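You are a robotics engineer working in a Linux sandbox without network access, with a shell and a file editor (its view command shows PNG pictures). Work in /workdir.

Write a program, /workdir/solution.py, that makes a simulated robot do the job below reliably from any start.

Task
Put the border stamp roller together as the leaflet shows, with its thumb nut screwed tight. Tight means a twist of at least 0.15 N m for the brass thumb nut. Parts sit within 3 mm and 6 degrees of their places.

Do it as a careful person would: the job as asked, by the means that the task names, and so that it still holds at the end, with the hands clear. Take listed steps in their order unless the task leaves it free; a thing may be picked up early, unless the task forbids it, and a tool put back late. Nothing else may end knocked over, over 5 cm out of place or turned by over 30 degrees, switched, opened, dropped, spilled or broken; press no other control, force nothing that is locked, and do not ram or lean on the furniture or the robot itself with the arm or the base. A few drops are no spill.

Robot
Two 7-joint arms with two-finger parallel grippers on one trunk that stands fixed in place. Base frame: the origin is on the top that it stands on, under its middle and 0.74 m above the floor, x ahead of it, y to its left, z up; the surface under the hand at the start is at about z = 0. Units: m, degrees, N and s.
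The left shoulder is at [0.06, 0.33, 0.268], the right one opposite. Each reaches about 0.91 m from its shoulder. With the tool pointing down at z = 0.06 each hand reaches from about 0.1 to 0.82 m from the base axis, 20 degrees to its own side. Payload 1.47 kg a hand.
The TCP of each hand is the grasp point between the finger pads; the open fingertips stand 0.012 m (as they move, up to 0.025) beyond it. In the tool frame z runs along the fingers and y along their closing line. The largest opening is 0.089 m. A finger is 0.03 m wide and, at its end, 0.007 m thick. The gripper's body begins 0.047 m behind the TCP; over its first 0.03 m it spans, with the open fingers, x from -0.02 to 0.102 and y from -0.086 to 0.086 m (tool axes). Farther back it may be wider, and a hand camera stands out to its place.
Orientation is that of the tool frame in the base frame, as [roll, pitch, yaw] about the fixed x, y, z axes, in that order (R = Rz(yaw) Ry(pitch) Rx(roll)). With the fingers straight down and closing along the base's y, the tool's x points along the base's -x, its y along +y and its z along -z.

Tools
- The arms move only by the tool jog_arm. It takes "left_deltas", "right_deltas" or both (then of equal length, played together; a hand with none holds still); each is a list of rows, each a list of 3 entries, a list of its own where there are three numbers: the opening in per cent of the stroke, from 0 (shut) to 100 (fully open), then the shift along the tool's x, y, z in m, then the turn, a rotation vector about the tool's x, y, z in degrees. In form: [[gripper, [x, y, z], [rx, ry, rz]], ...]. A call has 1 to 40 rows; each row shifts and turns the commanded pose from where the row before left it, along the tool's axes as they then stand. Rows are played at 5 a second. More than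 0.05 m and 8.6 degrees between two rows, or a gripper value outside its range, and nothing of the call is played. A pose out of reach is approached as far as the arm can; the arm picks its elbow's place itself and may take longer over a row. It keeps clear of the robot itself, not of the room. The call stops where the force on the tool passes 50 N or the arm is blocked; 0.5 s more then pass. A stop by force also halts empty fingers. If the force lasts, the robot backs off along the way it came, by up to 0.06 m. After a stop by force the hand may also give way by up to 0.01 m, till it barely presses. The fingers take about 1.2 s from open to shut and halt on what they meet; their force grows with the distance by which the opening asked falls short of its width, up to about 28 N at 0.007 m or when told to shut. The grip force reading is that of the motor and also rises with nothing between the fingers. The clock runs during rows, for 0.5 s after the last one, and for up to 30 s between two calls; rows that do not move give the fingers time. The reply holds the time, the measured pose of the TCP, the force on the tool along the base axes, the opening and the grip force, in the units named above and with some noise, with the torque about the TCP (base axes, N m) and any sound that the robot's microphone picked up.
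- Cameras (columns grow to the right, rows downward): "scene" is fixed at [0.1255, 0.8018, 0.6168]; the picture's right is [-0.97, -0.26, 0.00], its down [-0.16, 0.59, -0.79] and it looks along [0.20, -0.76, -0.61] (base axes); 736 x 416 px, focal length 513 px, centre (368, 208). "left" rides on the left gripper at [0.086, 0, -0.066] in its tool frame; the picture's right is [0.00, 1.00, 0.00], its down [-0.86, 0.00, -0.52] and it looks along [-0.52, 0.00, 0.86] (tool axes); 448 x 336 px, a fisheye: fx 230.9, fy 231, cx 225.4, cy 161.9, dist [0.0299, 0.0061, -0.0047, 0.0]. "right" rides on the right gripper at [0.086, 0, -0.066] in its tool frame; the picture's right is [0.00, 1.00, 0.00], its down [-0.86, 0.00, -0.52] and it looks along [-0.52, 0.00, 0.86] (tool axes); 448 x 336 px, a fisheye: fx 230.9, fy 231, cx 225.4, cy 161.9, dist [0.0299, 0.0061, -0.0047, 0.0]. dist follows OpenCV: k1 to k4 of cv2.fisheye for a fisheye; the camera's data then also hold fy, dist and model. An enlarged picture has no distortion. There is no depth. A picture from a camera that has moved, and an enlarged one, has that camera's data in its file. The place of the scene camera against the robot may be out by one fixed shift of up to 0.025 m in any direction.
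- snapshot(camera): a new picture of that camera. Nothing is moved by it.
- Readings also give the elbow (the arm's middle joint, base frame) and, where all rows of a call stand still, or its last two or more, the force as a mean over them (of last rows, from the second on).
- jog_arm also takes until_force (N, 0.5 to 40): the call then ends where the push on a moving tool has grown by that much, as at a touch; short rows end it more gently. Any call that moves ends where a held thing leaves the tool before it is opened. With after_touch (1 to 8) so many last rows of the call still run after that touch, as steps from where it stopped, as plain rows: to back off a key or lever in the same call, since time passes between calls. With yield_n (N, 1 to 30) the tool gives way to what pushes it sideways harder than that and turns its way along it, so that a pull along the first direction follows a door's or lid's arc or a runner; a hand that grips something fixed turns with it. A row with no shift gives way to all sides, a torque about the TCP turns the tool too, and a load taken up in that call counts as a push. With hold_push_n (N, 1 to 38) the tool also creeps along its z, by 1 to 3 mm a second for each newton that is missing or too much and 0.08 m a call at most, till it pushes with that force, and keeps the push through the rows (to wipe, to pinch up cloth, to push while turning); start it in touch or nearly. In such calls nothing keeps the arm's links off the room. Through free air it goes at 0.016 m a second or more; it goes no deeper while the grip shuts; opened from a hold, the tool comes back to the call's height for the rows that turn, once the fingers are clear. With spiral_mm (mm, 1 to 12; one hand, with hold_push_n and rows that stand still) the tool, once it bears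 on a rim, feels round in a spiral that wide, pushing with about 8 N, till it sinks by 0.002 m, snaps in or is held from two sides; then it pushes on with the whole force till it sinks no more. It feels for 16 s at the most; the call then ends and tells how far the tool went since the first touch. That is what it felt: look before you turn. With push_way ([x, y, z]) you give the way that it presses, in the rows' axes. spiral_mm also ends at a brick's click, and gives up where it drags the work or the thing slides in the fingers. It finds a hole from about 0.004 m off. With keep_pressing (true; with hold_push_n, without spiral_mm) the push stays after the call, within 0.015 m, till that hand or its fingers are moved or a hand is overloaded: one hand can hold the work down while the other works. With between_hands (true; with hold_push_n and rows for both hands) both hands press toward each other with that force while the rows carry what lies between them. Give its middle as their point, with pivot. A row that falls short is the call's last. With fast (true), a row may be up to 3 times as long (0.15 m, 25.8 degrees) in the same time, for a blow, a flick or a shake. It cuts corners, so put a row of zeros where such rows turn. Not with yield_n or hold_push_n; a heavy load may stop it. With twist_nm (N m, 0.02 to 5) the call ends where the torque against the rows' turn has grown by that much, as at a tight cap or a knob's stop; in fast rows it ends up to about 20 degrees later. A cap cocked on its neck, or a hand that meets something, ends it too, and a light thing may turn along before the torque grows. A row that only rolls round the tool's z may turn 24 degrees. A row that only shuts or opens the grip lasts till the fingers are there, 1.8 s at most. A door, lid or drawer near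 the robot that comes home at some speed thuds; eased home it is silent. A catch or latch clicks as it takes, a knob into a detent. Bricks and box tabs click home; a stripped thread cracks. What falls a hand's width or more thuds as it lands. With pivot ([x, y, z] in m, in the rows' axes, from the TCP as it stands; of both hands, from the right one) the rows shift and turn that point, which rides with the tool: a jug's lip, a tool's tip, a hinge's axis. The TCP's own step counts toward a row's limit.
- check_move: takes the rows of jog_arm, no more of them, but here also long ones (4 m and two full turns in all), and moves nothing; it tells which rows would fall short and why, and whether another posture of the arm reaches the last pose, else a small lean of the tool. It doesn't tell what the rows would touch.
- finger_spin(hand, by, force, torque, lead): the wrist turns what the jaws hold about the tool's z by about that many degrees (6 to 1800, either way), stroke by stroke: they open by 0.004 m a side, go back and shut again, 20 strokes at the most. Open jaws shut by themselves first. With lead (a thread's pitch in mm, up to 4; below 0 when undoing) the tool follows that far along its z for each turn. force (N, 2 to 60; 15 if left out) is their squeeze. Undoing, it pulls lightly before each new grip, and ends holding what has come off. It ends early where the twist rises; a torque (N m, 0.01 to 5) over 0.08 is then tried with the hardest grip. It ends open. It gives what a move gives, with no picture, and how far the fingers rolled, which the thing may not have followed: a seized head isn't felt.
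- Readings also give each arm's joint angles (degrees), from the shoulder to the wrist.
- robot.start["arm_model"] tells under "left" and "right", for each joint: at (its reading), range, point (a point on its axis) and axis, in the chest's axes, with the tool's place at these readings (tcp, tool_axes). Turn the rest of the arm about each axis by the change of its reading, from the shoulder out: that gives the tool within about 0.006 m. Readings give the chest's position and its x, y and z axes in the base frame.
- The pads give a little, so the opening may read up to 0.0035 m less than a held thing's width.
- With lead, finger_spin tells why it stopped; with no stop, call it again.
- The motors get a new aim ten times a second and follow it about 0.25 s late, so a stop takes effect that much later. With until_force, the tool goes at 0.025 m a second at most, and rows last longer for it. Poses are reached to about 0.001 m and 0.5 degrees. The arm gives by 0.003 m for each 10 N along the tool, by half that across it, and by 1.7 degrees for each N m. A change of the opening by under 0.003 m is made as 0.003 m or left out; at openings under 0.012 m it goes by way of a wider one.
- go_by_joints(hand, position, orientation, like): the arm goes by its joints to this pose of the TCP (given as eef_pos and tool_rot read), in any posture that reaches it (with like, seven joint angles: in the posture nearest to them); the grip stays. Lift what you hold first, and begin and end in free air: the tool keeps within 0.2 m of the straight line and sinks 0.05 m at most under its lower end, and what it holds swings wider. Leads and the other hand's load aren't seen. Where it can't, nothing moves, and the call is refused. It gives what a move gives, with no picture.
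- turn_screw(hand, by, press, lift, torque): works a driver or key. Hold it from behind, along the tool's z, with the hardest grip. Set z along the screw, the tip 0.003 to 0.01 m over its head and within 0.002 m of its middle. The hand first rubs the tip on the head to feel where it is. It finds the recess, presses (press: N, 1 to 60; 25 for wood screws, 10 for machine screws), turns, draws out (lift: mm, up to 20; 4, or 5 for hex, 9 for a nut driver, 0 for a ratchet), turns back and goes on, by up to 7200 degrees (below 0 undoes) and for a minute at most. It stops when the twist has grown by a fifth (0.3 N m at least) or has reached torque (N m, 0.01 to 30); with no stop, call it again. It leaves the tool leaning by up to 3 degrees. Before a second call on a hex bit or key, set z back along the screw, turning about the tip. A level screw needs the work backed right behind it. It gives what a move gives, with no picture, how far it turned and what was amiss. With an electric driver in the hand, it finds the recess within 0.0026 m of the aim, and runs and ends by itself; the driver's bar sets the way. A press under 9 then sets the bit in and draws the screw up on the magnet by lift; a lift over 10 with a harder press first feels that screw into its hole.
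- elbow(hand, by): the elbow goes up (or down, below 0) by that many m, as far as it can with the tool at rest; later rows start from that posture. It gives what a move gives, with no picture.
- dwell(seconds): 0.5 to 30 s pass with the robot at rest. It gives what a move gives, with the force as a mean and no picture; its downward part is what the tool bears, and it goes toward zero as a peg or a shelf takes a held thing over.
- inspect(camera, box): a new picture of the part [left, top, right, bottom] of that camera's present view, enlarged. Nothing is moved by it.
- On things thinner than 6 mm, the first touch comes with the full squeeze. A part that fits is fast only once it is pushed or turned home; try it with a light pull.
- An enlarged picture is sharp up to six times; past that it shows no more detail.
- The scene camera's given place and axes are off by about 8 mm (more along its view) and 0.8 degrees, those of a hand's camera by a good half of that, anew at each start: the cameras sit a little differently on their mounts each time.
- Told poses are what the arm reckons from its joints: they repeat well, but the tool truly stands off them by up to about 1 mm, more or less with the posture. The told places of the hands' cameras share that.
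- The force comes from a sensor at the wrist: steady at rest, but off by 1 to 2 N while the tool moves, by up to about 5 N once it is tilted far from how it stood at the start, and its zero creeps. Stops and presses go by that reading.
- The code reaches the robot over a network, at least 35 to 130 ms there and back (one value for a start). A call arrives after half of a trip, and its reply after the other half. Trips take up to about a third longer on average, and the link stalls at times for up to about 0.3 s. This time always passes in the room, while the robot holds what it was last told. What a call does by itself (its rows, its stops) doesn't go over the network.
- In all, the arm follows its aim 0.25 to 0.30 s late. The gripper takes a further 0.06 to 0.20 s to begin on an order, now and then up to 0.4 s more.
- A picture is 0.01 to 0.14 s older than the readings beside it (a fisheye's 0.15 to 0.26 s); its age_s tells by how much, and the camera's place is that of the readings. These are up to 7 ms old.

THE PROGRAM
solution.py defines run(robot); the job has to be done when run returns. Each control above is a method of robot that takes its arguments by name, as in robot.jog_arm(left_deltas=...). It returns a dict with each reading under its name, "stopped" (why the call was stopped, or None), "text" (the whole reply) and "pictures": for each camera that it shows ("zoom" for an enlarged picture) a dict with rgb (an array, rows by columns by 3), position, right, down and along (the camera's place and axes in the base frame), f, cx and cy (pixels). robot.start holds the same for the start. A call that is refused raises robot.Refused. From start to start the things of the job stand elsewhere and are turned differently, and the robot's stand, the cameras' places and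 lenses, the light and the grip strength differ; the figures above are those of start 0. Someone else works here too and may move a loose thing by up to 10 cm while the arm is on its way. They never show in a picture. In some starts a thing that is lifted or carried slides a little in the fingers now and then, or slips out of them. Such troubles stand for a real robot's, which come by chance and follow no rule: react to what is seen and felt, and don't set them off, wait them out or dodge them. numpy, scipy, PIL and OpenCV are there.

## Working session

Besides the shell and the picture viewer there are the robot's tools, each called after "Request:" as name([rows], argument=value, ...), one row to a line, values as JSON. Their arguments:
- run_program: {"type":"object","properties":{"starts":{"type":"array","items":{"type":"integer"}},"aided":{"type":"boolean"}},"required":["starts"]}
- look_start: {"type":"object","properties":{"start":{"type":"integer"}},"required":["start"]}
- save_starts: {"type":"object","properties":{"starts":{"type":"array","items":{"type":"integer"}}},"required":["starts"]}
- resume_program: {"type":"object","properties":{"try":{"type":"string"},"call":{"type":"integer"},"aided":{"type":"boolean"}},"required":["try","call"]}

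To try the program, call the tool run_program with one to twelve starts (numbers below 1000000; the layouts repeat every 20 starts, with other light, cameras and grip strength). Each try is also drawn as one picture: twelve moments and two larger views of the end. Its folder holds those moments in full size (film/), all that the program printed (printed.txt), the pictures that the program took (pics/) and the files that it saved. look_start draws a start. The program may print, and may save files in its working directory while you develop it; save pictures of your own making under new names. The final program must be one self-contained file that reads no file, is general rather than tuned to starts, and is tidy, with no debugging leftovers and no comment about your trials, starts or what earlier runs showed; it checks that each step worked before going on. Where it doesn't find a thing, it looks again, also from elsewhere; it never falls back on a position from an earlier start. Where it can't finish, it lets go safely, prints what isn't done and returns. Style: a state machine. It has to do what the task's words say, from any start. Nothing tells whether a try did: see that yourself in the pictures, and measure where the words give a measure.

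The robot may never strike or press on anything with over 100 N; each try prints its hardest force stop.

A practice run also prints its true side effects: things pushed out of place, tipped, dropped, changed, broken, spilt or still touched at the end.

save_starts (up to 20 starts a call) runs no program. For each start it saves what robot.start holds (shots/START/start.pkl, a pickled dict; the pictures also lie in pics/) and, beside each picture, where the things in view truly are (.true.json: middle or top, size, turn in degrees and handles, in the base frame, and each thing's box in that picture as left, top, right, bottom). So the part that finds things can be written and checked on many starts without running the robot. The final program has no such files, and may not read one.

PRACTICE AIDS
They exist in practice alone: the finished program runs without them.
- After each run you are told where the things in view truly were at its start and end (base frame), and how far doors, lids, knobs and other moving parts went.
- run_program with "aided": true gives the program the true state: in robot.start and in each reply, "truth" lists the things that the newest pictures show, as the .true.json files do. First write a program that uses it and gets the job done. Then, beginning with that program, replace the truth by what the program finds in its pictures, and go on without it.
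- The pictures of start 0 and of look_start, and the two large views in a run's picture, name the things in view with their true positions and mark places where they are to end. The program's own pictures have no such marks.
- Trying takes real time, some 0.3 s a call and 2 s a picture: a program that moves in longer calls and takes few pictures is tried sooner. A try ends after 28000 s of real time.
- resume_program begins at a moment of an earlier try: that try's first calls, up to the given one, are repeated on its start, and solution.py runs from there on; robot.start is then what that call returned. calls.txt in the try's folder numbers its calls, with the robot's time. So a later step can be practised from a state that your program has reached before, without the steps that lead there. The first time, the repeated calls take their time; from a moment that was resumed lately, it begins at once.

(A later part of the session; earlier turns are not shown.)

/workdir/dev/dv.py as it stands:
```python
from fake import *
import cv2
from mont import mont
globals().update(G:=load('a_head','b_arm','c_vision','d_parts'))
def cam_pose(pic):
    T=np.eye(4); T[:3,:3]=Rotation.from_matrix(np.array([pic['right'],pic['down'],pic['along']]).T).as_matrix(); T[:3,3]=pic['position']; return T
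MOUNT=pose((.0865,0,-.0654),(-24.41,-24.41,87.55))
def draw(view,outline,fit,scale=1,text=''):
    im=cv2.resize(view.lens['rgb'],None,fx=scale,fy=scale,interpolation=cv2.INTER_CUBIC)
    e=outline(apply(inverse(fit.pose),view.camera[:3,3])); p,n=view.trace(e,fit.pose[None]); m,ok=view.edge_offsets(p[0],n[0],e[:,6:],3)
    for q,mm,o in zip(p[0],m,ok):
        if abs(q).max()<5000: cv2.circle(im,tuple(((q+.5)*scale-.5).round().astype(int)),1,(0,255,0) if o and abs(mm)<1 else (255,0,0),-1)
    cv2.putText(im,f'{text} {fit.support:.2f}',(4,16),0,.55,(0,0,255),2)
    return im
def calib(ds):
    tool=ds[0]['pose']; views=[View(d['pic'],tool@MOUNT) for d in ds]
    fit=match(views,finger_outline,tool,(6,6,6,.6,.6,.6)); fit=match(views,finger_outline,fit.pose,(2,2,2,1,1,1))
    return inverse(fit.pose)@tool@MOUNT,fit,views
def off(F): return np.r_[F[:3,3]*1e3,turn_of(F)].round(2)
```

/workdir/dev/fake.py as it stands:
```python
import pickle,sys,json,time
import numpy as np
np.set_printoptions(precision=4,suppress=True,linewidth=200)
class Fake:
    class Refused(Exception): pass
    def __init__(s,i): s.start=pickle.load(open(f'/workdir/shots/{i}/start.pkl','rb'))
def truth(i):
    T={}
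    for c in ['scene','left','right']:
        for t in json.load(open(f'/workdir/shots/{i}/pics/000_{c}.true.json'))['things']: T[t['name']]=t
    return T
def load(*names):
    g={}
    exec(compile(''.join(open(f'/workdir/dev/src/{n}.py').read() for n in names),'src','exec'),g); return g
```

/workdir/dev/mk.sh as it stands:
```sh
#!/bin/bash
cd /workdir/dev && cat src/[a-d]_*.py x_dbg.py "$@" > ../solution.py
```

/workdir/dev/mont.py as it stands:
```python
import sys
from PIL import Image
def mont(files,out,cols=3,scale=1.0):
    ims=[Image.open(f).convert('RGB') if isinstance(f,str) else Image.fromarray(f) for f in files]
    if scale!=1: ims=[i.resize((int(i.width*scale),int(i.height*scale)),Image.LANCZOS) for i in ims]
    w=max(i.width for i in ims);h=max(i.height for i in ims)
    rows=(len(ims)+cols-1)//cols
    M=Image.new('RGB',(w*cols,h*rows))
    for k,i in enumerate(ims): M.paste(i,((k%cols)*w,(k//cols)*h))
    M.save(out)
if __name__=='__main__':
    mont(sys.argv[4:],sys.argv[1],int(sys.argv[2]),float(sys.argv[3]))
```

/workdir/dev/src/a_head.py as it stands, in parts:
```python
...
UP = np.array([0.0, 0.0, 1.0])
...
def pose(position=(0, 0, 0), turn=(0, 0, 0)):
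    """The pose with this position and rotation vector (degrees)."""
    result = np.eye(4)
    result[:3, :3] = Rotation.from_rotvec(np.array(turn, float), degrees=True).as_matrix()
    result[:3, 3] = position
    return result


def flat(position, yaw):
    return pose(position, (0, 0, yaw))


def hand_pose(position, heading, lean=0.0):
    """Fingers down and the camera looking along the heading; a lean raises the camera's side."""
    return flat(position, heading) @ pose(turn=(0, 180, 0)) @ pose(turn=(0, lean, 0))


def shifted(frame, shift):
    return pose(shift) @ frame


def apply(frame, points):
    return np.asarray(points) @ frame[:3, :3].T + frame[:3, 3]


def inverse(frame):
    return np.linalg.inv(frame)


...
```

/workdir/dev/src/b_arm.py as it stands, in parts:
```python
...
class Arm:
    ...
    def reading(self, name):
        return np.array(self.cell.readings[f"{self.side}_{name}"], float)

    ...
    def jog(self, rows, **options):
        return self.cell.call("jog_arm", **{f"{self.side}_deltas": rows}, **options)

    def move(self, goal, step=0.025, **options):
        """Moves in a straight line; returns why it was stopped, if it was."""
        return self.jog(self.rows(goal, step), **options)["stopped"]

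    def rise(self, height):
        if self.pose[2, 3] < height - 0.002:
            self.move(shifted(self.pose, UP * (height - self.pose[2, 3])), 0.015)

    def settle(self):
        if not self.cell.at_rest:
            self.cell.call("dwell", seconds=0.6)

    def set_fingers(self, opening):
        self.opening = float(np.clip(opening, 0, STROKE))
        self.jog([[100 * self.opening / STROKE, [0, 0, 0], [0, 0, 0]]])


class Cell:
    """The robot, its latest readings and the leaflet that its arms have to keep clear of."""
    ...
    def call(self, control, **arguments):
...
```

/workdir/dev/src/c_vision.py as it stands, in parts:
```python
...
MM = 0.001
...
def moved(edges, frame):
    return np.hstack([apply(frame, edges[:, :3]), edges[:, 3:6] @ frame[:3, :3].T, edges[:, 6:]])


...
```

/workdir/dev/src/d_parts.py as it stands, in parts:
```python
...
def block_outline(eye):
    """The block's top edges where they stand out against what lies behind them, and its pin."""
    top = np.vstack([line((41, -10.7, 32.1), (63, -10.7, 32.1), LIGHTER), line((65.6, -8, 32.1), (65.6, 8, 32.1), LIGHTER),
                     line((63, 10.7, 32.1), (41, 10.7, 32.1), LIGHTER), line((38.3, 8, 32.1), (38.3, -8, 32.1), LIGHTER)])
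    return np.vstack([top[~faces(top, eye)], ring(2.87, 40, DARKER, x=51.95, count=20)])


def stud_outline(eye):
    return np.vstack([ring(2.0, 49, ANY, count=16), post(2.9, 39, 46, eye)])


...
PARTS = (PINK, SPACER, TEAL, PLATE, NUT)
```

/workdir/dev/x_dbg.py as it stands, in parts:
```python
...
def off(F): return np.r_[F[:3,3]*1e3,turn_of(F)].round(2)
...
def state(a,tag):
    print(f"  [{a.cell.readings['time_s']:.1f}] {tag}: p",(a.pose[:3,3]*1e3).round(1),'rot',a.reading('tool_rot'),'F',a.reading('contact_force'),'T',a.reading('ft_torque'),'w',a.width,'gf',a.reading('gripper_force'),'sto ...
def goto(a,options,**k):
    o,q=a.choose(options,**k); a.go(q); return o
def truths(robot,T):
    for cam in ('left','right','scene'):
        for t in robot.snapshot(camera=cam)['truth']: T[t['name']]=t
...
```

View /workdir/dev/a.png

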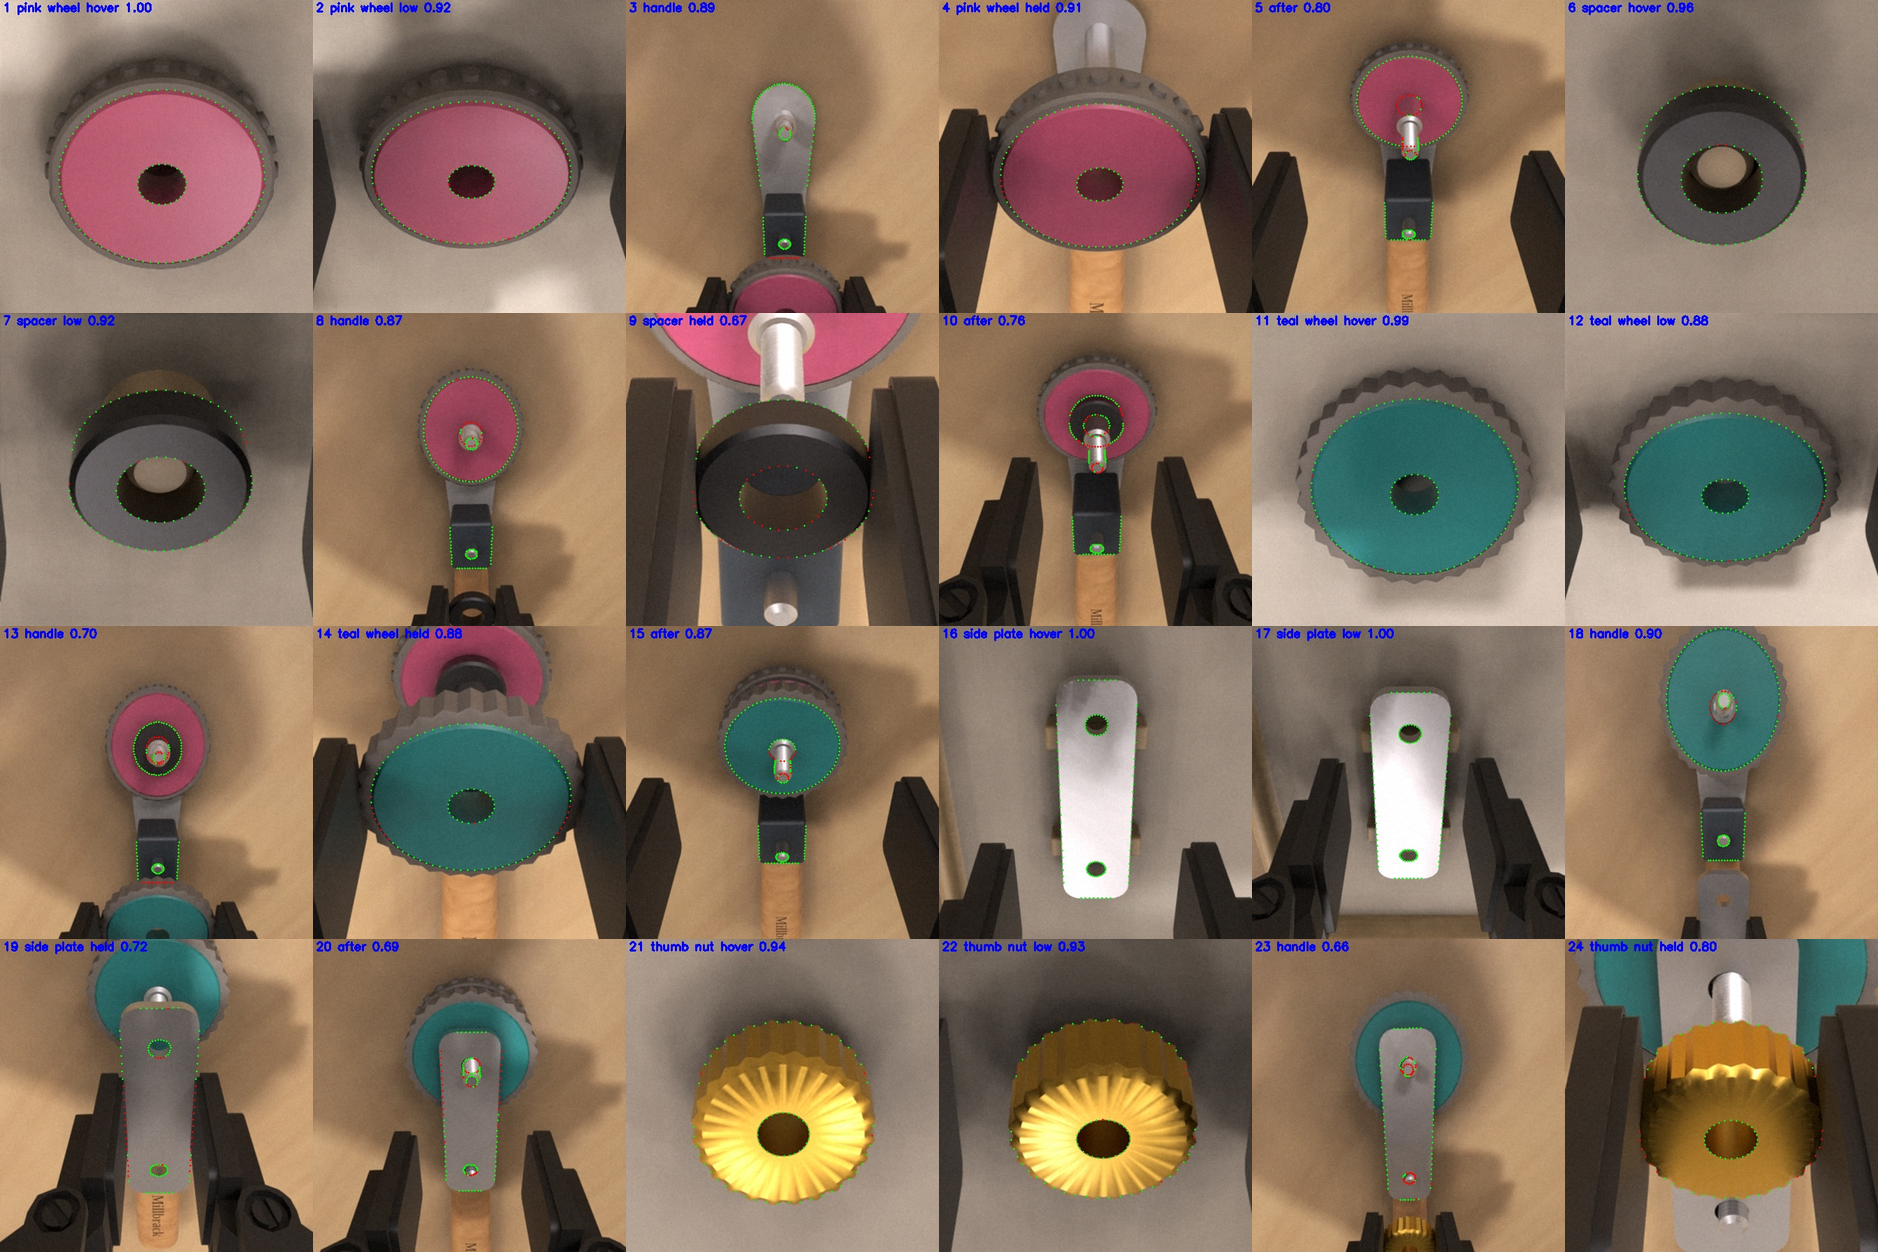

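```bash
cd /workdir/dev && tail -3 ../runs/007_start4/calls.txt | cut -c1-200 && cat >> x_dbg.py <<'EOF'
def resumed(robot,st,mounts):
    now=dict(robot.start); S=pickle.load(open(f'/workdir/shots/{st}/start.pkl','rb'))
    robot.start=S; c=Cell(robot); c.readings.update(now); c.call('dwell',seconds=.5)
    M=pose((.0865,0,-.0654),(-24.41,-24.41,87.55))
    for a,(t,r) in zip((c.left,c.right),mounts):
        a.camera.mount=pose(turn=r)@M; a.camera.mount[:3,3]=M[:3,3]+np.array(t)*1e-3
    T={}; truths(robot,T)
    l=T['roller leaflet']; c.leaflet_foot=flat(l['centre'][:2]+[0],l['yaw']+90)@pose((-0.0965,0,0))
    return c,T
M4=[((-3.3184,-1.5225,-1.2212),(-0.357,-0.1353,0.0488)),((-2.1726,-3.5114,4.6625),(-0.0948,-0.1926,0.0771))]
def shot(c,cam,name):
    r=c.robot.snapshot(camera=cam); cv2.imwrite(f's_{name}.jpg',r['pictures'][cam]['rgb'][...,::-1]); return {t['name']:t for t in r.get('truth',[])}
def tell(r):
    print('\n'.join(l for l in r['text'].split('\n') if not l.startswith(('right_j','right_el','left_el','chest','right_tool','right_eef'))))
EOF
cat > x6.py <<'EOF'
def run(robot):
    c,T=resumed(robot,4,M4); L,R=c.left,c.right; L.opening=.016
    H=flat((.294,.217,0),-55)
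    try:
        G=H@hand_pose((.15,0,.028),180,-20)
        o=goto(R,[[shifted(G,UP*.06),G]]); R.set_fingers(.05); shot(c,'right','r0'); R.move(G,.01,until_force=6); state(R,'down'); R.set_fingers(0.015); state(R,'shut'); state(L,'left')
        shot(c,'scene','s0')
        for k in range(4):
            r=c.call('finger_spin',hand='left',by=900,lead=1.0,torque=.22); tell(r)
            t=shot(c,'right',f'r{k+1}'); t.update(shot(c,'left',f'l{k+1}')); print({k:(v['centre'],v['yaw']) for k,v in t.items() if 'nut' in k or 'handle' in k})
        L.opening=.04; L.rise(.12); R.set_fingers(.05); R.rise(.1)
    except Setback as e: print('SETBACK',e)
EOF
./mk.sh x6.py
```

```text
211 230.3 s jog_arm
212 231.5 s dwell
213 233.9 s jog_arm
```

Request:
resume_program(try="007_start4", call=213, aided=true)

```text
start 4: the program ran to its end; ended at 425 s after 36 calls; force stops 0; side effects: none; picture: runs/008_start4/film.png
truly, at the start (base frame, m): roller handle middle [0.341, 0.151, 0.025], turned -55.0 degrees; pink stamp wheel middle [0.364, 0.376, 0.012], turned -100.0 degrees; black spacer middle [0.302, -0.117, 0.017], turned -62.0 degrees; teal stamp wheel middle [0.29, 0.435, 0.011], turned -100.0 degrees; steel side plate middle [0.389, -0.11, 0.016], turned -62.0 degrees; brass thumb nut middle [0.335, -0.179, 0.013], turned -62.0 degrees; roller leaflet middle [0.605, 0.097, 0.133], turned -89.0 degrees; roller fittings tray middle [0.35, -0.131, 0.009], turned -62.0 degrees; stamp wheel tray middle [0.326, 0.408, 0.008], turned -100.0 degrees
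truly, at the end (base frame, m): roller handle middle [0.34, 0.151, 0.025], turned -55.0 degrees; pink stamp wheel middle [0.293, 0.217, 0.01], turned 126.0 degrees; teal stamp wheel middle [0.293, 0.217, 0.027], turned -54.0 degrees; steel side plate middle [0.308, 0.196, 0.035], turned 125.0 degrees; brass thumb nut middle [0.293, 0.217, 0.044], turned 93.0 degrees; roller leaflet middle [0.605, 0.097, 0.133], turned -89.0 degrees; stamp wheel tray middle [0.326, 0.408, 0.008], turned -100.0 degrees; roller fittings tray middle [0.35, -0.131, 0.009], turned -62.0 degrees; iron type holder middle [0.34, 0.64, 0.011], turned -90.0 degrees
.4, -55.7]
left_contact_force: [0.0, 0.3, -0.1]
left_mean force: [0.17, 0.22, -0.09]
left_ft_torque: [-0.05, 0.01, 0.01]
left_gripper_width: 0.036
left_gripper_force: 0.0
left_joint angles: [24.4, -23.6, 1.7, 169.7, 1.3, 34.4, -30.9]
right_contact_force: [-0.5, 0.7, 2.2]
right_mean force: [-0.5, 0.78, 2.27]
right_ft_torque: [0.04, -0.06, -0.02]
right_gripper_width: 0.0258
right_gripper_force: 24.2
fingers rolled: 900.0
strokes: 6
{'roller handle': ([0.34, 0.151, 0.025], -55.0), 'brass thumb nut': ([0.293, 0.217, 0.048], -56.0)}
time_s: 370.8
left_eef_pos: [0.2932, 0.2171, 0.0659]
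left_tool_rot: [179.2, 0.0, -56.4]
left_contact_force: [0.2, -0.3, -0.2]
left_mean force: [0.14, -0.23, -0.04]
left_ft_torque: [0.03, 0.03, 0.01]
left_gripper_width: 0.036
left_gripper_force: 0.1
left_joint angles: [33.3, -23.4, -9.6, 170.0, -5.6, 33.7, -27.2]
right_contact_force: [-0.5, -0.2, 2.1]
right_mean force: [-0.43, -0.19, 1.95]
right_ft_torque: [0.05, -0.01, 0.04]
right_gripper_width: 0.0258
right_gripper_force: 24.0
fingers rolled: 900.0
strokes: 7
{'roller handle': ([0.34, 0.151, 0.025], -55.0), 'brass thumb nut': ([0.293, 0.217, 0.045], 125.0)}
time_s: 408.9
left_eef_pos: [0.2933, 0.217, 0.0647]
left_tool_rot: [179.1, -0.3, -62.9]
left_contact_force: [0.1, -0.6, -0.1]
left_mean force: [-0.04, -0.44, -0.03]
left_ft_torque: [0.08, 0.01, 0.01]
left_gripper_width: 0.0364
left_gripper_force: 0.0
left_joint angles: [33.8, -23.2, -10.3, 170.2, -5.8, 33.2, -33.7]
right_contact_force: [-0.1, 0.8, 1.7]
right_mean force: [-0.15, 0.51, 1.64]
right_ft_torque: [0.03, -0.04, 0.04]
right_gripper_width: 0.0258
right_gripper_force: 24.0
fingers rolled: 418.0
strokes: 5
stopped: the twist at the wrist rose to the torque asked for
{'roller handle': ([0.34, 0.151, 0.025], -55.0), 'brass thumb nut': ([0.293, 0.217, 0.044], 95.0)}
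time_s: 420.5
left_eef_pos: [0.2937, 0.2171, 0.0646]
left_tool_rot: [179.4, -0.3, -65.0]
left_contact_force: [0.0, -0.3, -0.2]
left_mean force: [-0.11, -0.34, -0.18]
left_ft_torque: [0.04, 0.0, 0.01]
left_gripper_width: 0.0343
left_gripper_force: 0.1
left_joint angles: [33.8, -23.1, -10.3, 170.2, -6.2, 33.0, -35.4]
right_contact_force: [0.0, 0.1, 1.9]
right_mean force: [0.01, 0.2, 1.88]
right_ft_torque: [0.04, -0.06, -0.01]
right_gripper_width: 0.0258
right_gripper_force: 23.8
fingers rolled: 1.0
strokes: 2
stopped: the twist at the wrist rose to the torque asked for
{'roller handle': ([0.34, 0.151, 0.025], -55.0), 'brass thumb nut': ([0.293, 0.217, 0.044], 93.0)}
```

View /workdir/runs/008_start4/film.png

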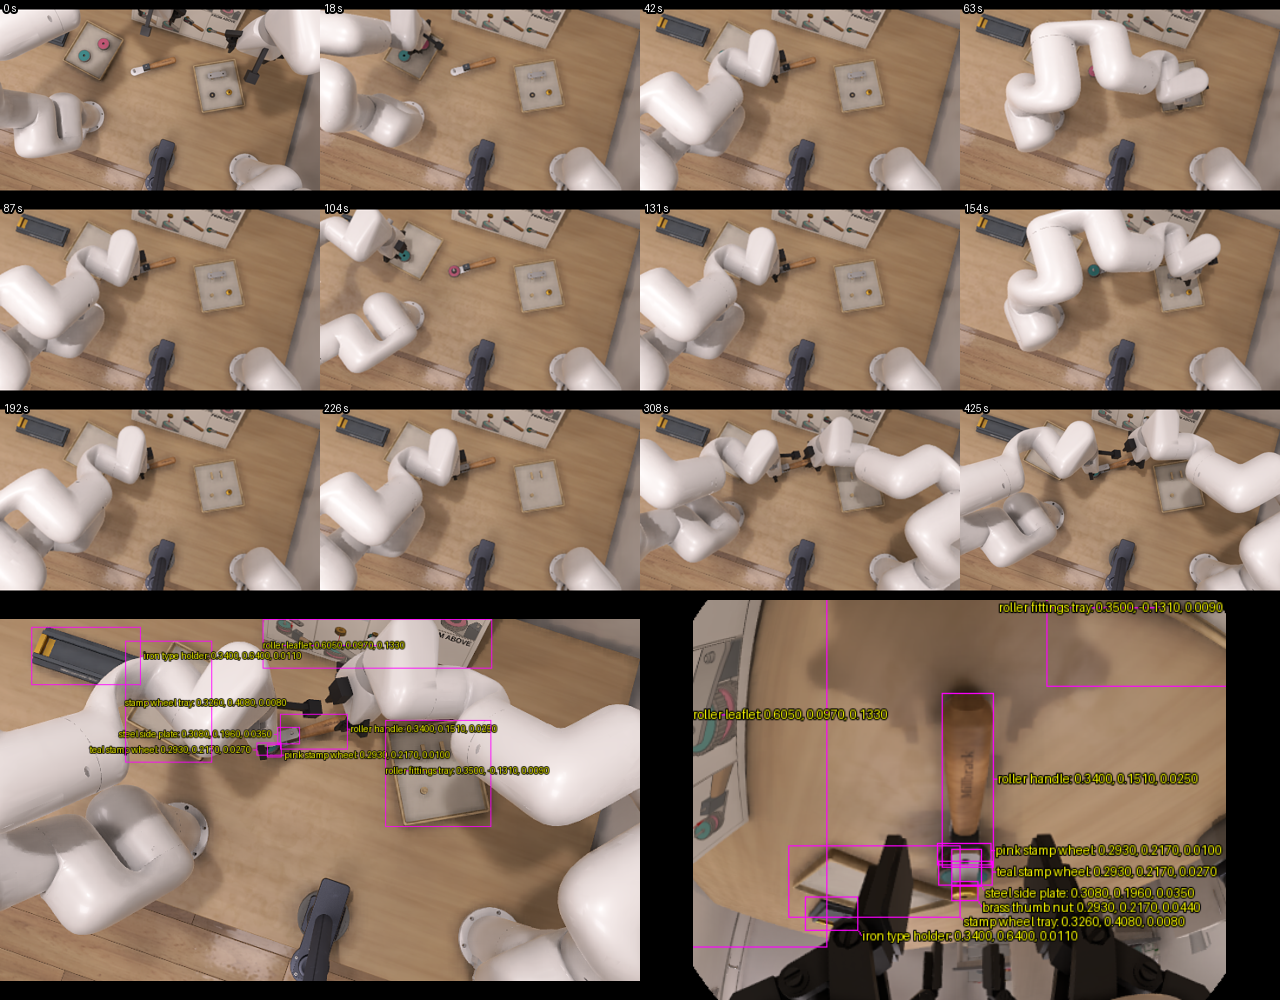

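```bash
cd /workdir && head -22 runs/008_start4/printed.txt | cut -c1-220; python dev/mont.py dev/a.png 4 1 runs/008_start4/s_{r0,r1,r4,l1,l2,l4}.jpg
```

```text
  [254.7] down: p [380.5  93.9  28.2] rot [179.9  20.  -54.7] F [-0.3 -0.1  0.1] T [ 0.01 -0.04  0.  ] w 0.05 gf 0.1 stop None
  [256.0] shut: p [381.1  94.4  28.8] rot [-180.    20.   -54.7] F [0.5 0.6 1.4] T [ 0.01 -0.06 -0.01] w 0.0258 gf 23.9 stop None
  [256.0] left: p [294.3 216.7  71.6] rot [180.   -0.4 124.5] F [-0.4 -0.3 -0.2] T [0.02 0.03 0.  ] w 0.0241 gf 22.9 stop None
time_s: 307.9
left_eef_pos: [0.2938, 0.2172, 0.0684]
left_tool_rot: [179.7, 0.4, -55.7]
left_contact_force: [0.0, 0.3, -0.1]
left_mean force: [0.17, 0.22, -0.09]
left_ft_torque: [-0.05, 0.01, 0.01]
left_gripper_width: 0.036
left_gripper_force: 0.0
left_joint angles: [24.4, -23.6, 1.7, 169.7, 1.3, 34.4, -30.9]
right_contact_force: [-0.5, 0.7, 2.2]
right_mean force: [-0.5, 0.78, 2.27]
right_ft_torque: [0.04, -0.06, -0.02]
right_gripper_width: 0.0258
right_gripper_force: 24.2
fingers rolled: 900.0
strokes: 6
{'roller handle': ([0.34, 0.151, 0.025], -55.0), 'brass thumb nut': ([0.293, 0.217, 0.048], -56.0)}
time_s: 370.8
left_eef_pos: [0.2932, 0.2171, 0.0659]
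```

View /workdir/dev/a.png

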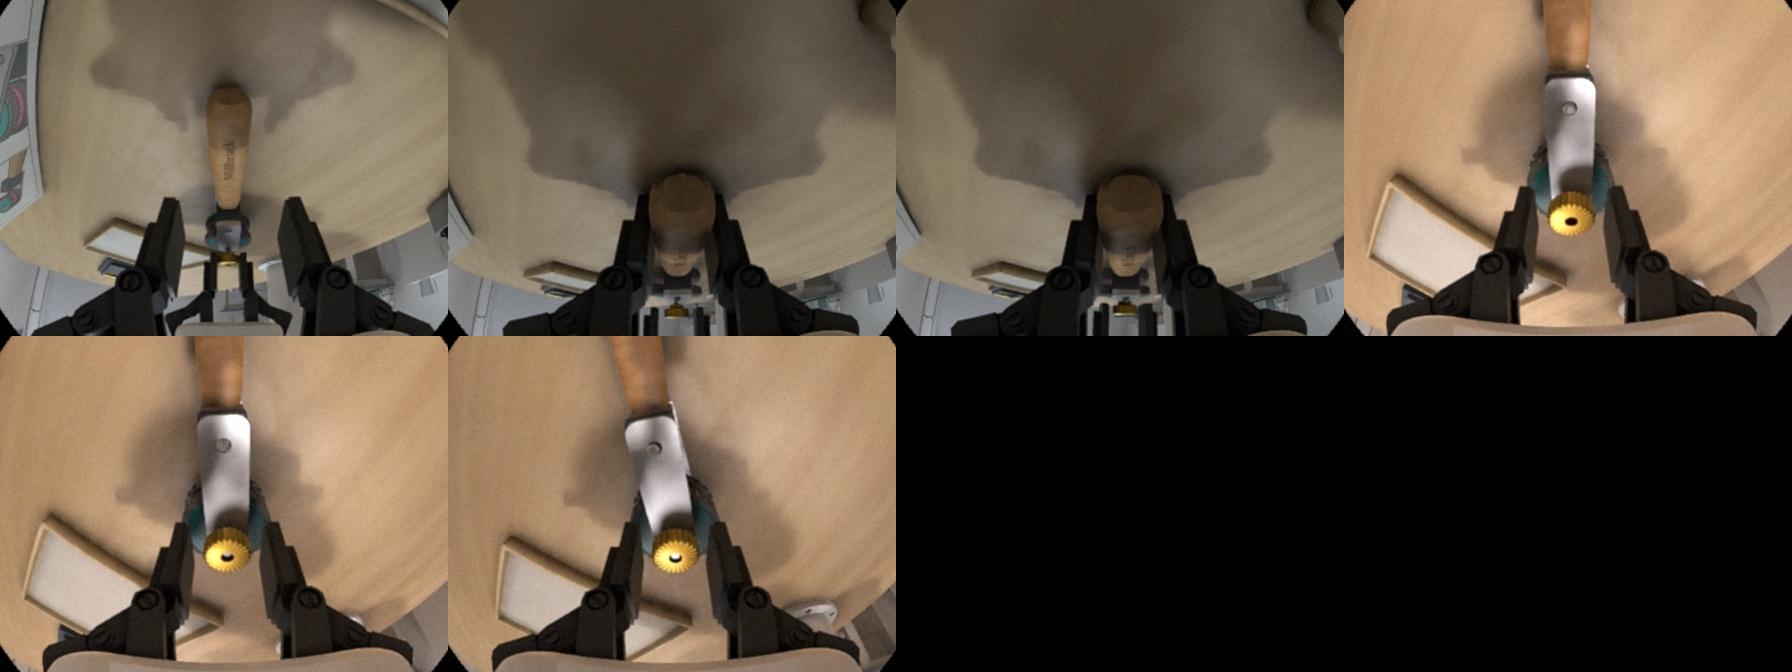

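```bash
cd /workdir/dev && cat > t11.py <<'EOF'
from dv import *
ims=[]
def px(p): return (int((0.62-p[1])*330),int((0.66-p[0])*330+10))
def rect(im,c,yaw,sx,sy,col):
    P=apply(flat([c[0],c[1],0],yaw),[[a*sx/2,b*sy/2,0] for a,b in((1,1),(1,-1),(-1,-1),(-1,1))]); cv2.polylines(im,[np.array([px(p) for p in P])],True,col,1)
for i in range(20):
    T=truth(i); im=np.full((250,350,3),255,np.uint8)
    for k,t in T.items():
        rect(im,t['centre'],t['yaw'],*t['size'][:2],(0,0,0) if 'handle' not in k else (255,0,0))
    for y in(.33,-.33): cv2.circle(im,px((.06,y)),21,(0,0,255))
    cv2.circle(im,px((.0,0)),30,(0,0,255))
    h=T['roller handle']; H=flat(h['centre'][:2]+[0],h['yaw'])@pose((-.081,0,0)); cv2.circle(im,px(H[:3,3]),9,(255,0,0),-1)
    l=T['roller leaflet']; F=flat(l['centre'][:2]+[0],l['yaw']+90)@pose((-0.0965,0,0))
    print(i,H[:2,3].round(3),h['yaw'],'axle-foot',-apply(inverse(F),H[:3,3])[0].round(3),'end-foot',-apply(inverse(F)@H,[.178,0,0])[0].round(3),sorted(set(T)-set(truth(4))),len(T))
    cv2.putText(im,str(i),(5,20),0,.6,(0,0,0),2); cv2.rectangle(im,(0,0),(349,249),(150,150,150)); ims.append(im)
mont(ims,'a.png',5)
EOF
python t11.py
```

```text
0 [0.266 0.133] -19.0 axle-foot 0.237 end-foot 0.067 [] 9
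1 [0.183 0.12 ] -1.0 axle-foot 0.294 end-foot 0.117 [] 9
2 [ 0.244 -0.016] 71.0 axle-foot 0.143 end-foot 0.097 [] 9
3 [0.157 0.254] -71.0 axle-foot 0.221 end-foot 0.163 [] 9
4 [0.295 0.217] -55.0 axle-foot 0.212 end-foot 0.112 [] 9
5 [0.192 0.06 ] 10.0 axle-foot 0.227 end-foot 0.051 [] 9
6 [0.409 0.23 ] -153.0 axle-foot 0.093 end-foot 0.253 [] 9
7 [0.155 0.019] 25.0 axle-foot 0.294 end-foot 0.134 [] 9
8 [0.274 0.09 ] 17.0 axle-foot 0.226 end-foot 0.056 [] 9
9 [0.255 0.157] 33.0 axle-foot 0.256 end-foot 0.105 ['iron type holder'] 10
10 [0.245 0.127] -29.0 axle-foot 0.214 end-foot 0.057 [] 9
11 [0.349 0.146] -167.0 axle-foot 0.055 end-foot 0.228 [] 9
12 [0.308 0.092] 100.0 axle-foot 0.09 end-foot 0.108 [] 9
13 [0.253 0.021] 89.0 axle-foot 0.194 end-foot 0.197 [] 9
14 [0.263 0.16 ] -18.0 axle-foot 0.243 end-foot 0.077 [] 9
15 [0.415 0.136] -83.0 axle-foot 0.058 end-foot 0.034 [] 9
16 [0.165 0.098] -15.0 axle-foot 0.305 end-foot 0.133 [] 9
17 [0.23  0.163] -50.0 axle-foot 0.223 end-foot 0.087 [] 9
18 [0.434 0.125] -145.0 axle-foot 0.076 end-foot 0.227 [] 9
19 [0.194 0.118] -6.0 axle-foot 0.298 end-foot 0.123 [] 9
```

View /workdir/dev/a.png

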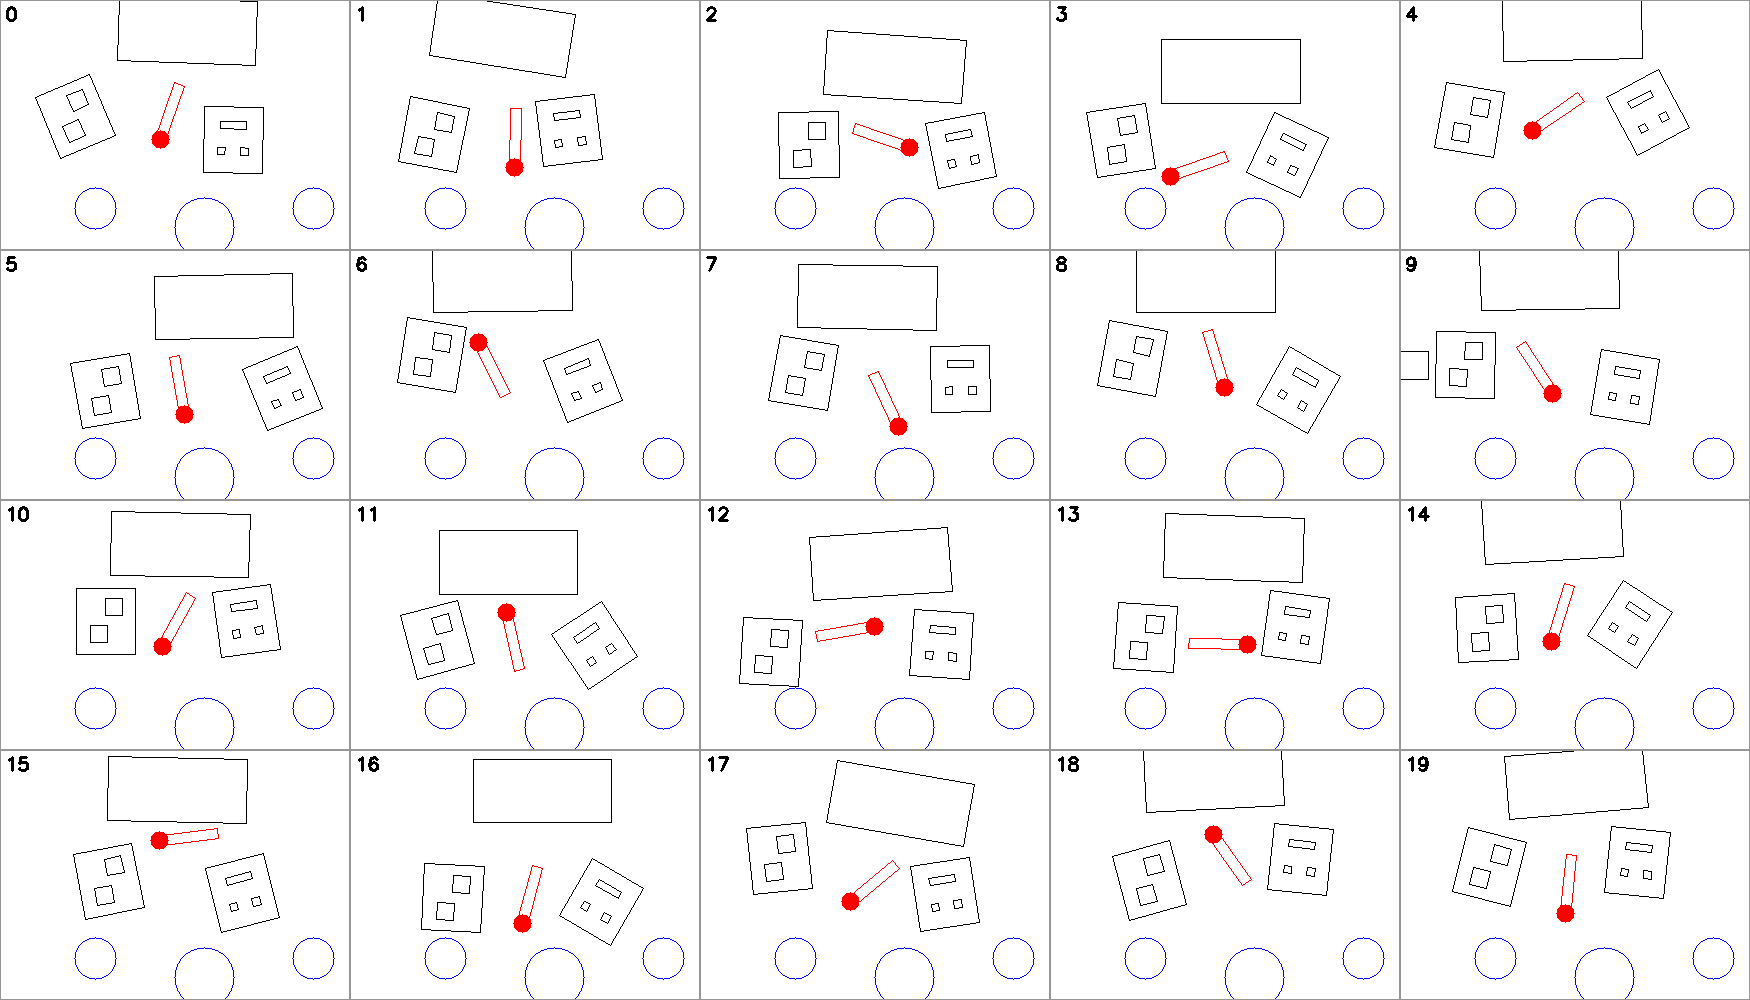

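```bash
cd /workdir/dev && grep -nE " (96\.2|188\.6) s" -B2 ../runs/007_start4/calls.txt; cat > x7.py <<'EOF'
def stack_outline(n):
    if n==0: return handle_outline
    def o(eye):
        top=PARTS[n-1]
        e=moved(top.outline(apply(inverse(top.seat),eye)),top.seat)
        return np.vstack([e,stud_outline(eye)]+([block_outline(eye)] if n<4 else []))
    return o
def run(robot):
    c,T=resumed(robot,4,M4); L,R=c.left,c.right; L.opening=0
    plate=L.pose[1,3]<.205; A=L.pose; seat=A[2,3]-(.018 if plate else .035)
    for method in ('f10','f18','push'):
      for d in ((0,0),(.5,0),(0,-.5),(-1,0),(0,1),(1.4,0),(0,-1.4),(2,0)):
        G=A@pose((d[0]*MM,d[1]*MM,0))
        L.move(G); L.settle(); e=off(inverse(A)@L.pose)[:2]; t0=c.readings['time_s']
        D=shifted(G,UP*(seat-.0015-G[2,3]))
        if method[0]=='f': L.move(D,.001,until_force=float(method[1:])); txt=''
        else:
            L.move(D,.001,until_force=6); txt=''
            if L.pose[2,3]-seat>.002:
                r=L.jog([[0,[0,0,0],[0,0,0]]]*3,hold_push_n=10,spiral_mm=3); txt=r['text'].split('\n')[-1]
        print(method,d,'real',e,'end',off(inverse(A)@L.pose)[:2],'above seat',round((L.pose[2,3]-seat)*1e3,1),'F',L.reading('contact_force'),'dt',round(c.readings['time_s']-t0,1),txt)
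        L.move(shifted(L.pose,UP*(A[2,3]-L.pose[2,3])),.002)
      t=shot(c,'left','l'+method); print({k:(v['centre'],v['yaw']) for k,v in t.items() if k[:5] in('steel','black') or 'handle' in k})
EOF
./mk.sh x7.py
```

```text
82-82 91.6 s jog_arm
83-83 92.7 s dwell
84:84 96.2 s jog_arm
--
168-168 186.2 s jog_arm
169-169 187.4 s dwell
170:170 188.6 s jog_arm
```

Request:
resume_program(try="007_start4", call=83, aided=true)

```text
start 4: the program ran to its end; ended at 425 s after 105 calls; force stops 0; side effects: br spacer is still touched; picture: runs/009_start4/film.png
truly, at the start (base frame, m): roller handle middle [0.341, 0.151, 0.025], turned -55.0 degrees; pink stamp wheel middle [0.364, 0.376, 0.012], turned -100.0 degrees; black spacer middle [0.302, -0.117, 0.017], turned -62.0 degrees; teal stamp wheel middle [0.29, 0.435, 0.011], turned -100.0 degrees; steel side plate middle [0.389, -0.11, 0.016], turned -62.0 degrees; brass thumb nut middle [0.335, -0.179, 0.013], turned -62.0 degrees; roller leaflet middle [0.605, 0.097, 0.133], turned -89.0 degrees; roller fittings tray middle [0.35, -0.131, 0.009], turned -62.0 degrees; stamp wheel tray middle [0.326, 0.408, 0.008], turned -100.0 degrees
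truly, at the end (base frame, m): roller handle middle [0.337, 0.156, 0.025], turned -55.0 degrees; pink stamp wheel middle [0.291, 0.223, 0.01], turned 125.0 degrees; black spacer middle [0.291, 0.222, 0.069], turned 140.0 degrees; teal stamp wheel middle [0.29, 0.435, 0.011], turned -100.0 degrees; steel side plate middle [0.389, -0.11, 0.016], turned -62.0 degrees; brass thumb nut middle [0.335, -0.179, 0.013], turned -62.0 degrees; stamp wheel tray middle [0.326, 0.408, 0.008], turned -100.0 degrees; roller leaflet middle [0.605, 0.097, 0.133], turned -89.0 degrees; roller fittings tray middle [0.35, -0.131, 0.009], turned -62.0 degrees; iron type holder middle [0.34, 0.64, 0.011], turned -90.0 degrees
39] above seat 15.0 F [ 0.1  0.5 -0.2] dt 5.4 
f10 (0, 1) real [-0.06  0.44] end [0.6 0.5] above seat 13.1 F [-0.4  0.2  0.9] dt 5.8 
f10 (1.4, 0) real [1.16 0.08] end [1.74 0.44] above seat 12.9 F [-0.5  0.1  1. ] dt 5.8 
f10 (0, -1.4) real [ 0.09 -1.88] end [ 0.2  -1.73] above seat 13.1 F [-0.2  0.3  0.8] dt 5.9 
f10 (2, 0) real [ 1.64 -0.08] end [ 2.56 -0.21] above seat 12.2 F [-0.1 -0.1  1.4] dt 6.0 
{'roller handle': ([0.339, 0.154, 0.025], -56.0), 'black spacer': ([0.294, 0.219, 0.055], 127.0), 'steel side plate': ([0.389, -0.11, 0.016], -62.0)}
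f18 (0, 0) real [-0.17  0.24] end [-0.59  0.26] above seat 0.9 F [-1.8  1.4  6.8] dt 7.7 
f18 (0.5, 0) real [0.11 0.2 ] end [0.08 0.36] above seat 1.0 F [-3.4  1.9 10.2] dt 8.0 
f18 (0, -0.5) real [ 0.7  -0.12] end [ 0.15 -0.45] above seat 0.8 F [-4.2  2.3 13.3] dt 8.2 
f18 (-1, 0) real [-0.78  0.07] end [-1.82  0.63] above seat 1.0 F [-3.5  2.   9.9] dt 7.9 
f18 (0, 1) real [0.28 1.17] end [-0.39  1.38] above seat 0.9 F [-2.   1.   6.3] dt 8.0 
f18 (1.4, 0) real [1.16 0.08] end [1.65 0.72] above seat 0.9 F [-3.3  1.5 10.3] dt 8.0 
f18 (0, -1.4) real [ 0.31 -1.85] end [-0.25 -0.23] above seat 1.0 F [-1.1  2.3  9. ] dt 7.9 
f18 (2, 0) real [ 1.97 -0.21] end [0.13 0.64] above seat 3.1 F [-3.  -0.3 13.1] dt 8.0 
{'roller handle': ([0.338, 0.154, 0.025], -55.0), 'black spacer': ([0.292, 0.222, 0.063], 139.0), 'steel side plate': ([0.389, -0.11, 0.016], -62.0)}
push (0, 0) real [-0.02 -0.5 ] end [1.98 2.17] above seat 1.0 F [-3.3 -0.5 10.4] dt 24.7 chest axes: [[1.0, 0.0, 0.0001], [0.0, 1.0, 0.0001], [-0.0001, -0.0001, 1.0]]
push (0.5, 0) real [0.46 0.56] end [1.01 0.76] above seat 0.9 F [0.2 0.4 0.7] dt 8.2 stopped in row 3 (left hand): it sank and bears again, or is held from two sides; the commanded pose is now the measured one
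push (0, -0.5) real [ 0.29 -0.41] end [ 0.17 -0.31] above seat 0.9 F [ 0.3 -0.1  0.4] dt 8.2 
push (-1, 0) real [-1.16 -0.08] end [-1.14  0.  ] above seat 1.1 F [-0.2  0.4  0.8] dt 8.0 
push (0, 1) real [-0.5  1.6] end [-0.75  1.37] above seat 1.3 F [-0.2 -0.2  0.8] dt 7.9 
push (1.4, 0) real [1.24 0.5 ] end [0.88 0.43] above seat 1.0 F [0.  0.1 1.4] dt 7.9 
push (0, -1.4) real [-0.46 -0.56] end [-0.78 -1.21] above seat 1.3 F [ 0.5 -0.2 -0.1] dt 8.0 
push (2, 0) real [ 1.95 -0.35] end [ 1.91 -1.05] above seat 1.1 F [ 0.  -0.3  1.1] dt 7.7 
{'roller handle': ([0.337, 0.156, 0.025], -55.0), 'black spacer': ([0.291, 0.222, 0.069], 140.0), 'steel side plate': ([0.389, -0.11, 0.016], -62.0)}
```

Request:
resume_program(try="007_start4", call=169, aided=true)

```text
start 4: the program ran to its end; ended at 457 s after 107 calls; force stops 0; side effects: br plate is still touched; picture: runs/010_start4/film.png
truly, at the start (base frame, m): roller handle middle [0.341, 0.151, 0.025], turned -55.0 degrees; pink stamp wheel middle [0.364, 0.376, 0.012], turned -100.0 degrees; black spacer middle [0.302, -0.117, 0.017], turned -62.0 degrees; teal stamp wheel middle [0.29, 0.435, 0.011], turned -100.0 degrees; steel side plate middle [0.389, -0.11, 0.016], turned -62.0 degrees; brass thumb nut middle [0.335, -0.179, 0.013], turned -62.0 degrees; roller leaflet middle [0.605, 0.097, 0.133], turned -89.0 degrees; roller fittings tray middle [0.35, -0.131, 0.009], turned -62.0 degrees; stamp wheel tray middle [0.326, 0.408, 0.008], turned -100.0 degrees
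truly, at the end (base frame, m): roller handle middle [0.33, 0.175, 0.025], turned -56.0 degrees; pink stamp wheel middle [0.284, 0.242, 0.01], turned 125.0 degrees; teal stamp wheel middle [0.284, 0.242, 0.027], turned -55.0 degrees; steel side plate middle [0.309, 0.198, 0.061], turned 125.0 degrees; brass thumb nut middle [0.335, -0.179, 0.013], turned -62.0 degrees; stamp wheel tray middle [0.326, 0.408, 0.008], turned -100.0 degrees; roller leaflet middle [0.605, 0.097, 0.133], turned -89.0 degrees; roller fittings tray middle [0.35, -0.131, 0.009], turned -62.0 degrees; iron type holder middle [0.34, 0.64, 0.011], turned -90.0 degrees
0.8 -0.4  0. ] dt 3.1 
f10 (-1, 0) real [-1.72  0.02] end [-1.27  0.4 ] above seat 10.0 F [-0.5  0.2  0.2] dt 3.1 
f10 (0, 1) real [0.25 1.39] end [0.39 0.8 ] above seat 4.8 F [ 0.1 -0.5 -0.4] dt 4.0 
f10 (1.4, 0) real [1.26 0.64] end [0.69 0.36] above seat 0.1 F [-0.8  0.6  5.4] dt 4.5 
f10 (0, -1.4) real [-0.35 -1.59] end [-0.68 -1.14] above seat 8.9 F [0.4 0.  0.3] dt 3.3 
f10 (2, 0) real [1.57 0.36] end [0.99 0.46] above seat 0.7 F [-1.3  1.7  7. ] dt 4.5 
{'roller handle': ([0.34, 0.153, 0.025], -55.0), 'steel side plate': ([0.309, 0.197, 0.053], 125.0)}
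f18 (0, 0) real [ 0.7  -0.48] end [0.41 0.09] above seat 6.5 F [ 0.2 -0.1  0.4] dt 4.4 
f18 (0.5, 0) real [0.36 0.01] end [ 0.51 -0.25] above seat 0.2 F [-2.3  1.4  5.8] dt 4.6 
f18 (0, -0.5) real [-0.32 -0.59] end [-0.44 -0.27] above seat 4.9 F [0.1 0.6 0.3] dt 4.4 
f18 (-1, 0) real [-1.03 -0.1 ] end [-1.57  0.65] above seat 5.1 F [-0.2  0.6  1.8] dt 4.7 
f18 (0, 1) real [-0.26  0.55] end [0.01 0.99] above seat 0.2 F [-2.5  1.9  6.4] dt 4.6 
f18 (1.4, 0) real [ 1.37 -0.39] end [1.64 0.05] above seat 0.2 F [-2.6  1.4  6.4] dt 4.6 
f18 (0, -1.4) real [ 0.33 -0.99] end [-0.35 -0.94] above seat 4.7 F [ 0.6 -0.3  0.7] dt 4.7 
f18 (2, 0) real [ 1.21 -0.86] end [2.14 0.04] above seat 0.3 F [-2.   1.3  4.6] dt 4.6 
{'roller handle': ([0.34, 0.153, 0.025], -55.0), 'steel side plate': ([0.309, 0.197, 0.058], 125.0)}
push (0, 0) real [ 0.7  -0.49] end [-1.61  0.34] above seat 0.0 F [1.2 2.9 6.3] dt 20.9 chest axes: [[1.0, 0.0, 0.0001], [0.0, 1.0, 0.0], [-0.0001, 0.0, 1.0]]
push (0.5, 0) real [ 0.73 -0.35] end [ 0.73 -0.22] above seat 0.5 F [0.  0.  0.6] dt 4.7 
push (0, -0.5) real [ 0.76 -0.57] end [ 1.   -1.49] above seat -0.2 F [-1.5  0.5  9.9] dt 20.8 chest axes: [[1.0, 0.0, 0.0001], [0.0, 1.0, 0.0001], [-0.0001, -0.0001, 1.0]]
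push (-1, 0) real [-0.25  0.19] end [ 0.05 -1.16] above seat 3.2 F [ 2.  -3.5  7.3] dt 20.8 chest axes: [[1.0, 0.0, 0.0001], [0.0, 1.0, 0.0], [-0.0001, 0.0, 1.0]]
push (0, 1) real [0.18 1.83] end [-3.73  0.58] above seat 0.6 F [2.2 0.4 5.6] dt 21.3 chest axes: [[1.0, 0.0, 0.0001], [0.0, 1.0, 0.0], [-0.0001, 0.0, 1.0]]
push (1.4, 0) real [ 1.34 -0.17] end [0.21 0.53] above seat 1.2 F [-0.7 -0.3  0.6] dt 4.6 
push (0, -1.4) real [ 0.07 -0.45] end [-0.14 -2.64] above seat 1.1 F [ 0.1 -0.3 -0.1] dt 4.5 
push (2, 0) real [1.52 0.45] end [1.13 0.44] above seat 1.3 F [-0.3 -0.3  0.8] dt 4.5 
{'roller handle': ([0.33, 0.175, 0.025], -56.0), 'steel side plate': ([0.309, 0.198, 0.061], 125.0)}
```

```bash
cd /workdir && head -9 runs/009_start4/printed.txt | cut -c1-150;  head -9 runs/010_start4/printed.txt | cut -c1-150; python dev/mont.py dev/a.png 3 1 runs/009_start4/s_*.jpg runs/010_start4/s_*.jpg
```

```text
f10 (0, 0) real [-0.  0.] end [-0.83 -0.27] above seat 1.0 F [0.  2.1 7.1] dt 8.0 
f10 (0.5, 0) real [-0.07 -0.78] end [0.03 0.08] above seat 1.1 F [ 0.5 -0.3  0. ] dt 7.9 
f10 (0, -0.5) real [-0.18 -0.61] end [-0.5  -0.02] above seat 12.4 F [-0.1  0.1  0.3] dt 5.9 
f10 (-1, 0) real [-1.61  0.22] end [-1.15  0.39] above seat 15.0 F [ 0.1  0.5 -0.2] dt 5.4 
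f10 (0, 1) real [-0.06  0.44] end [0.6 0.5] above seat 13.1 F [-0.4  0.2  0.9] dt 5.8 
f10 (1.4, 0) real [1.16 0.08] end [1.74 0.44] above seat 12.9 F [-0.5  0.1  1. ] dt 5.8 
f10 (0, -1.4) real [ 0.09 -1.88] end [ 0.2  -1.73] above seat 13.1 F [-0.2  0.3  0.8] dt 5.9 
f10 (2, 0) real [ 1.64 -0.08] end [ 2.56 -0.21] above seat 12.2 F [-0.1 -0.1  1.4] dt 6.0 
{'roller handle': ([0.339, 0.154, 0.025], -56.0), 'black spacer': ([0.294, 0.219, 0.055], 127.0), 'steel side plate': ([0.389, -0.11, 0.016], -62.0)}
f10 (0, 0) real [0. 0.] end [0.64 0.09] above seat 1.0 F [-2.   1.2  6.3] dt 4.6 
f10 (0.5, 0) real [ 0.61 -0.18] end [0.55 0.03] above seat 1.0 F [0.4 0.  0.9] dt 4.9 
f10 (0, -0.5) real [-0.68 -0.6 ] end [-0.67 -0.28] above seat 10.2 F [ 0.8 -0.4  0. ] dt 3.1 
f10 (-1, 0) real [-1.72  0.02] end [-1.27  0.4 ] above seat 10.0 F [-0.5  0.2  0.2] dt 3.1 
f10 (0, 1) real [0.25 1.39] end [0.39 0.8 ] above seat 4.8 F [ 0.1 -0.5 -0.4] dt 4.0 
f10 (1.4, 0) real [1.26 0.64] end [0.69 0.36] above seat 0.1 F [-0.8  0.6  5.4] dt 4.5 
f10 (0, -1.4) real [-0.35 -1.59] end [-0.68 -1.14] above seat 8.9 F [0.4 0.  0.3] dt 3.3 
f10 (2, 0) real [1.57 0.36] end [0.99 0.46] above seat 0.7 F [-1.3  1.7  7. ] dt 4.5 
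{'roller handle': ([0.34, 0.153, 0.025], -55.0), 'steel side plate': ([0.309, 0.197, 0.053], 125.0)}
```

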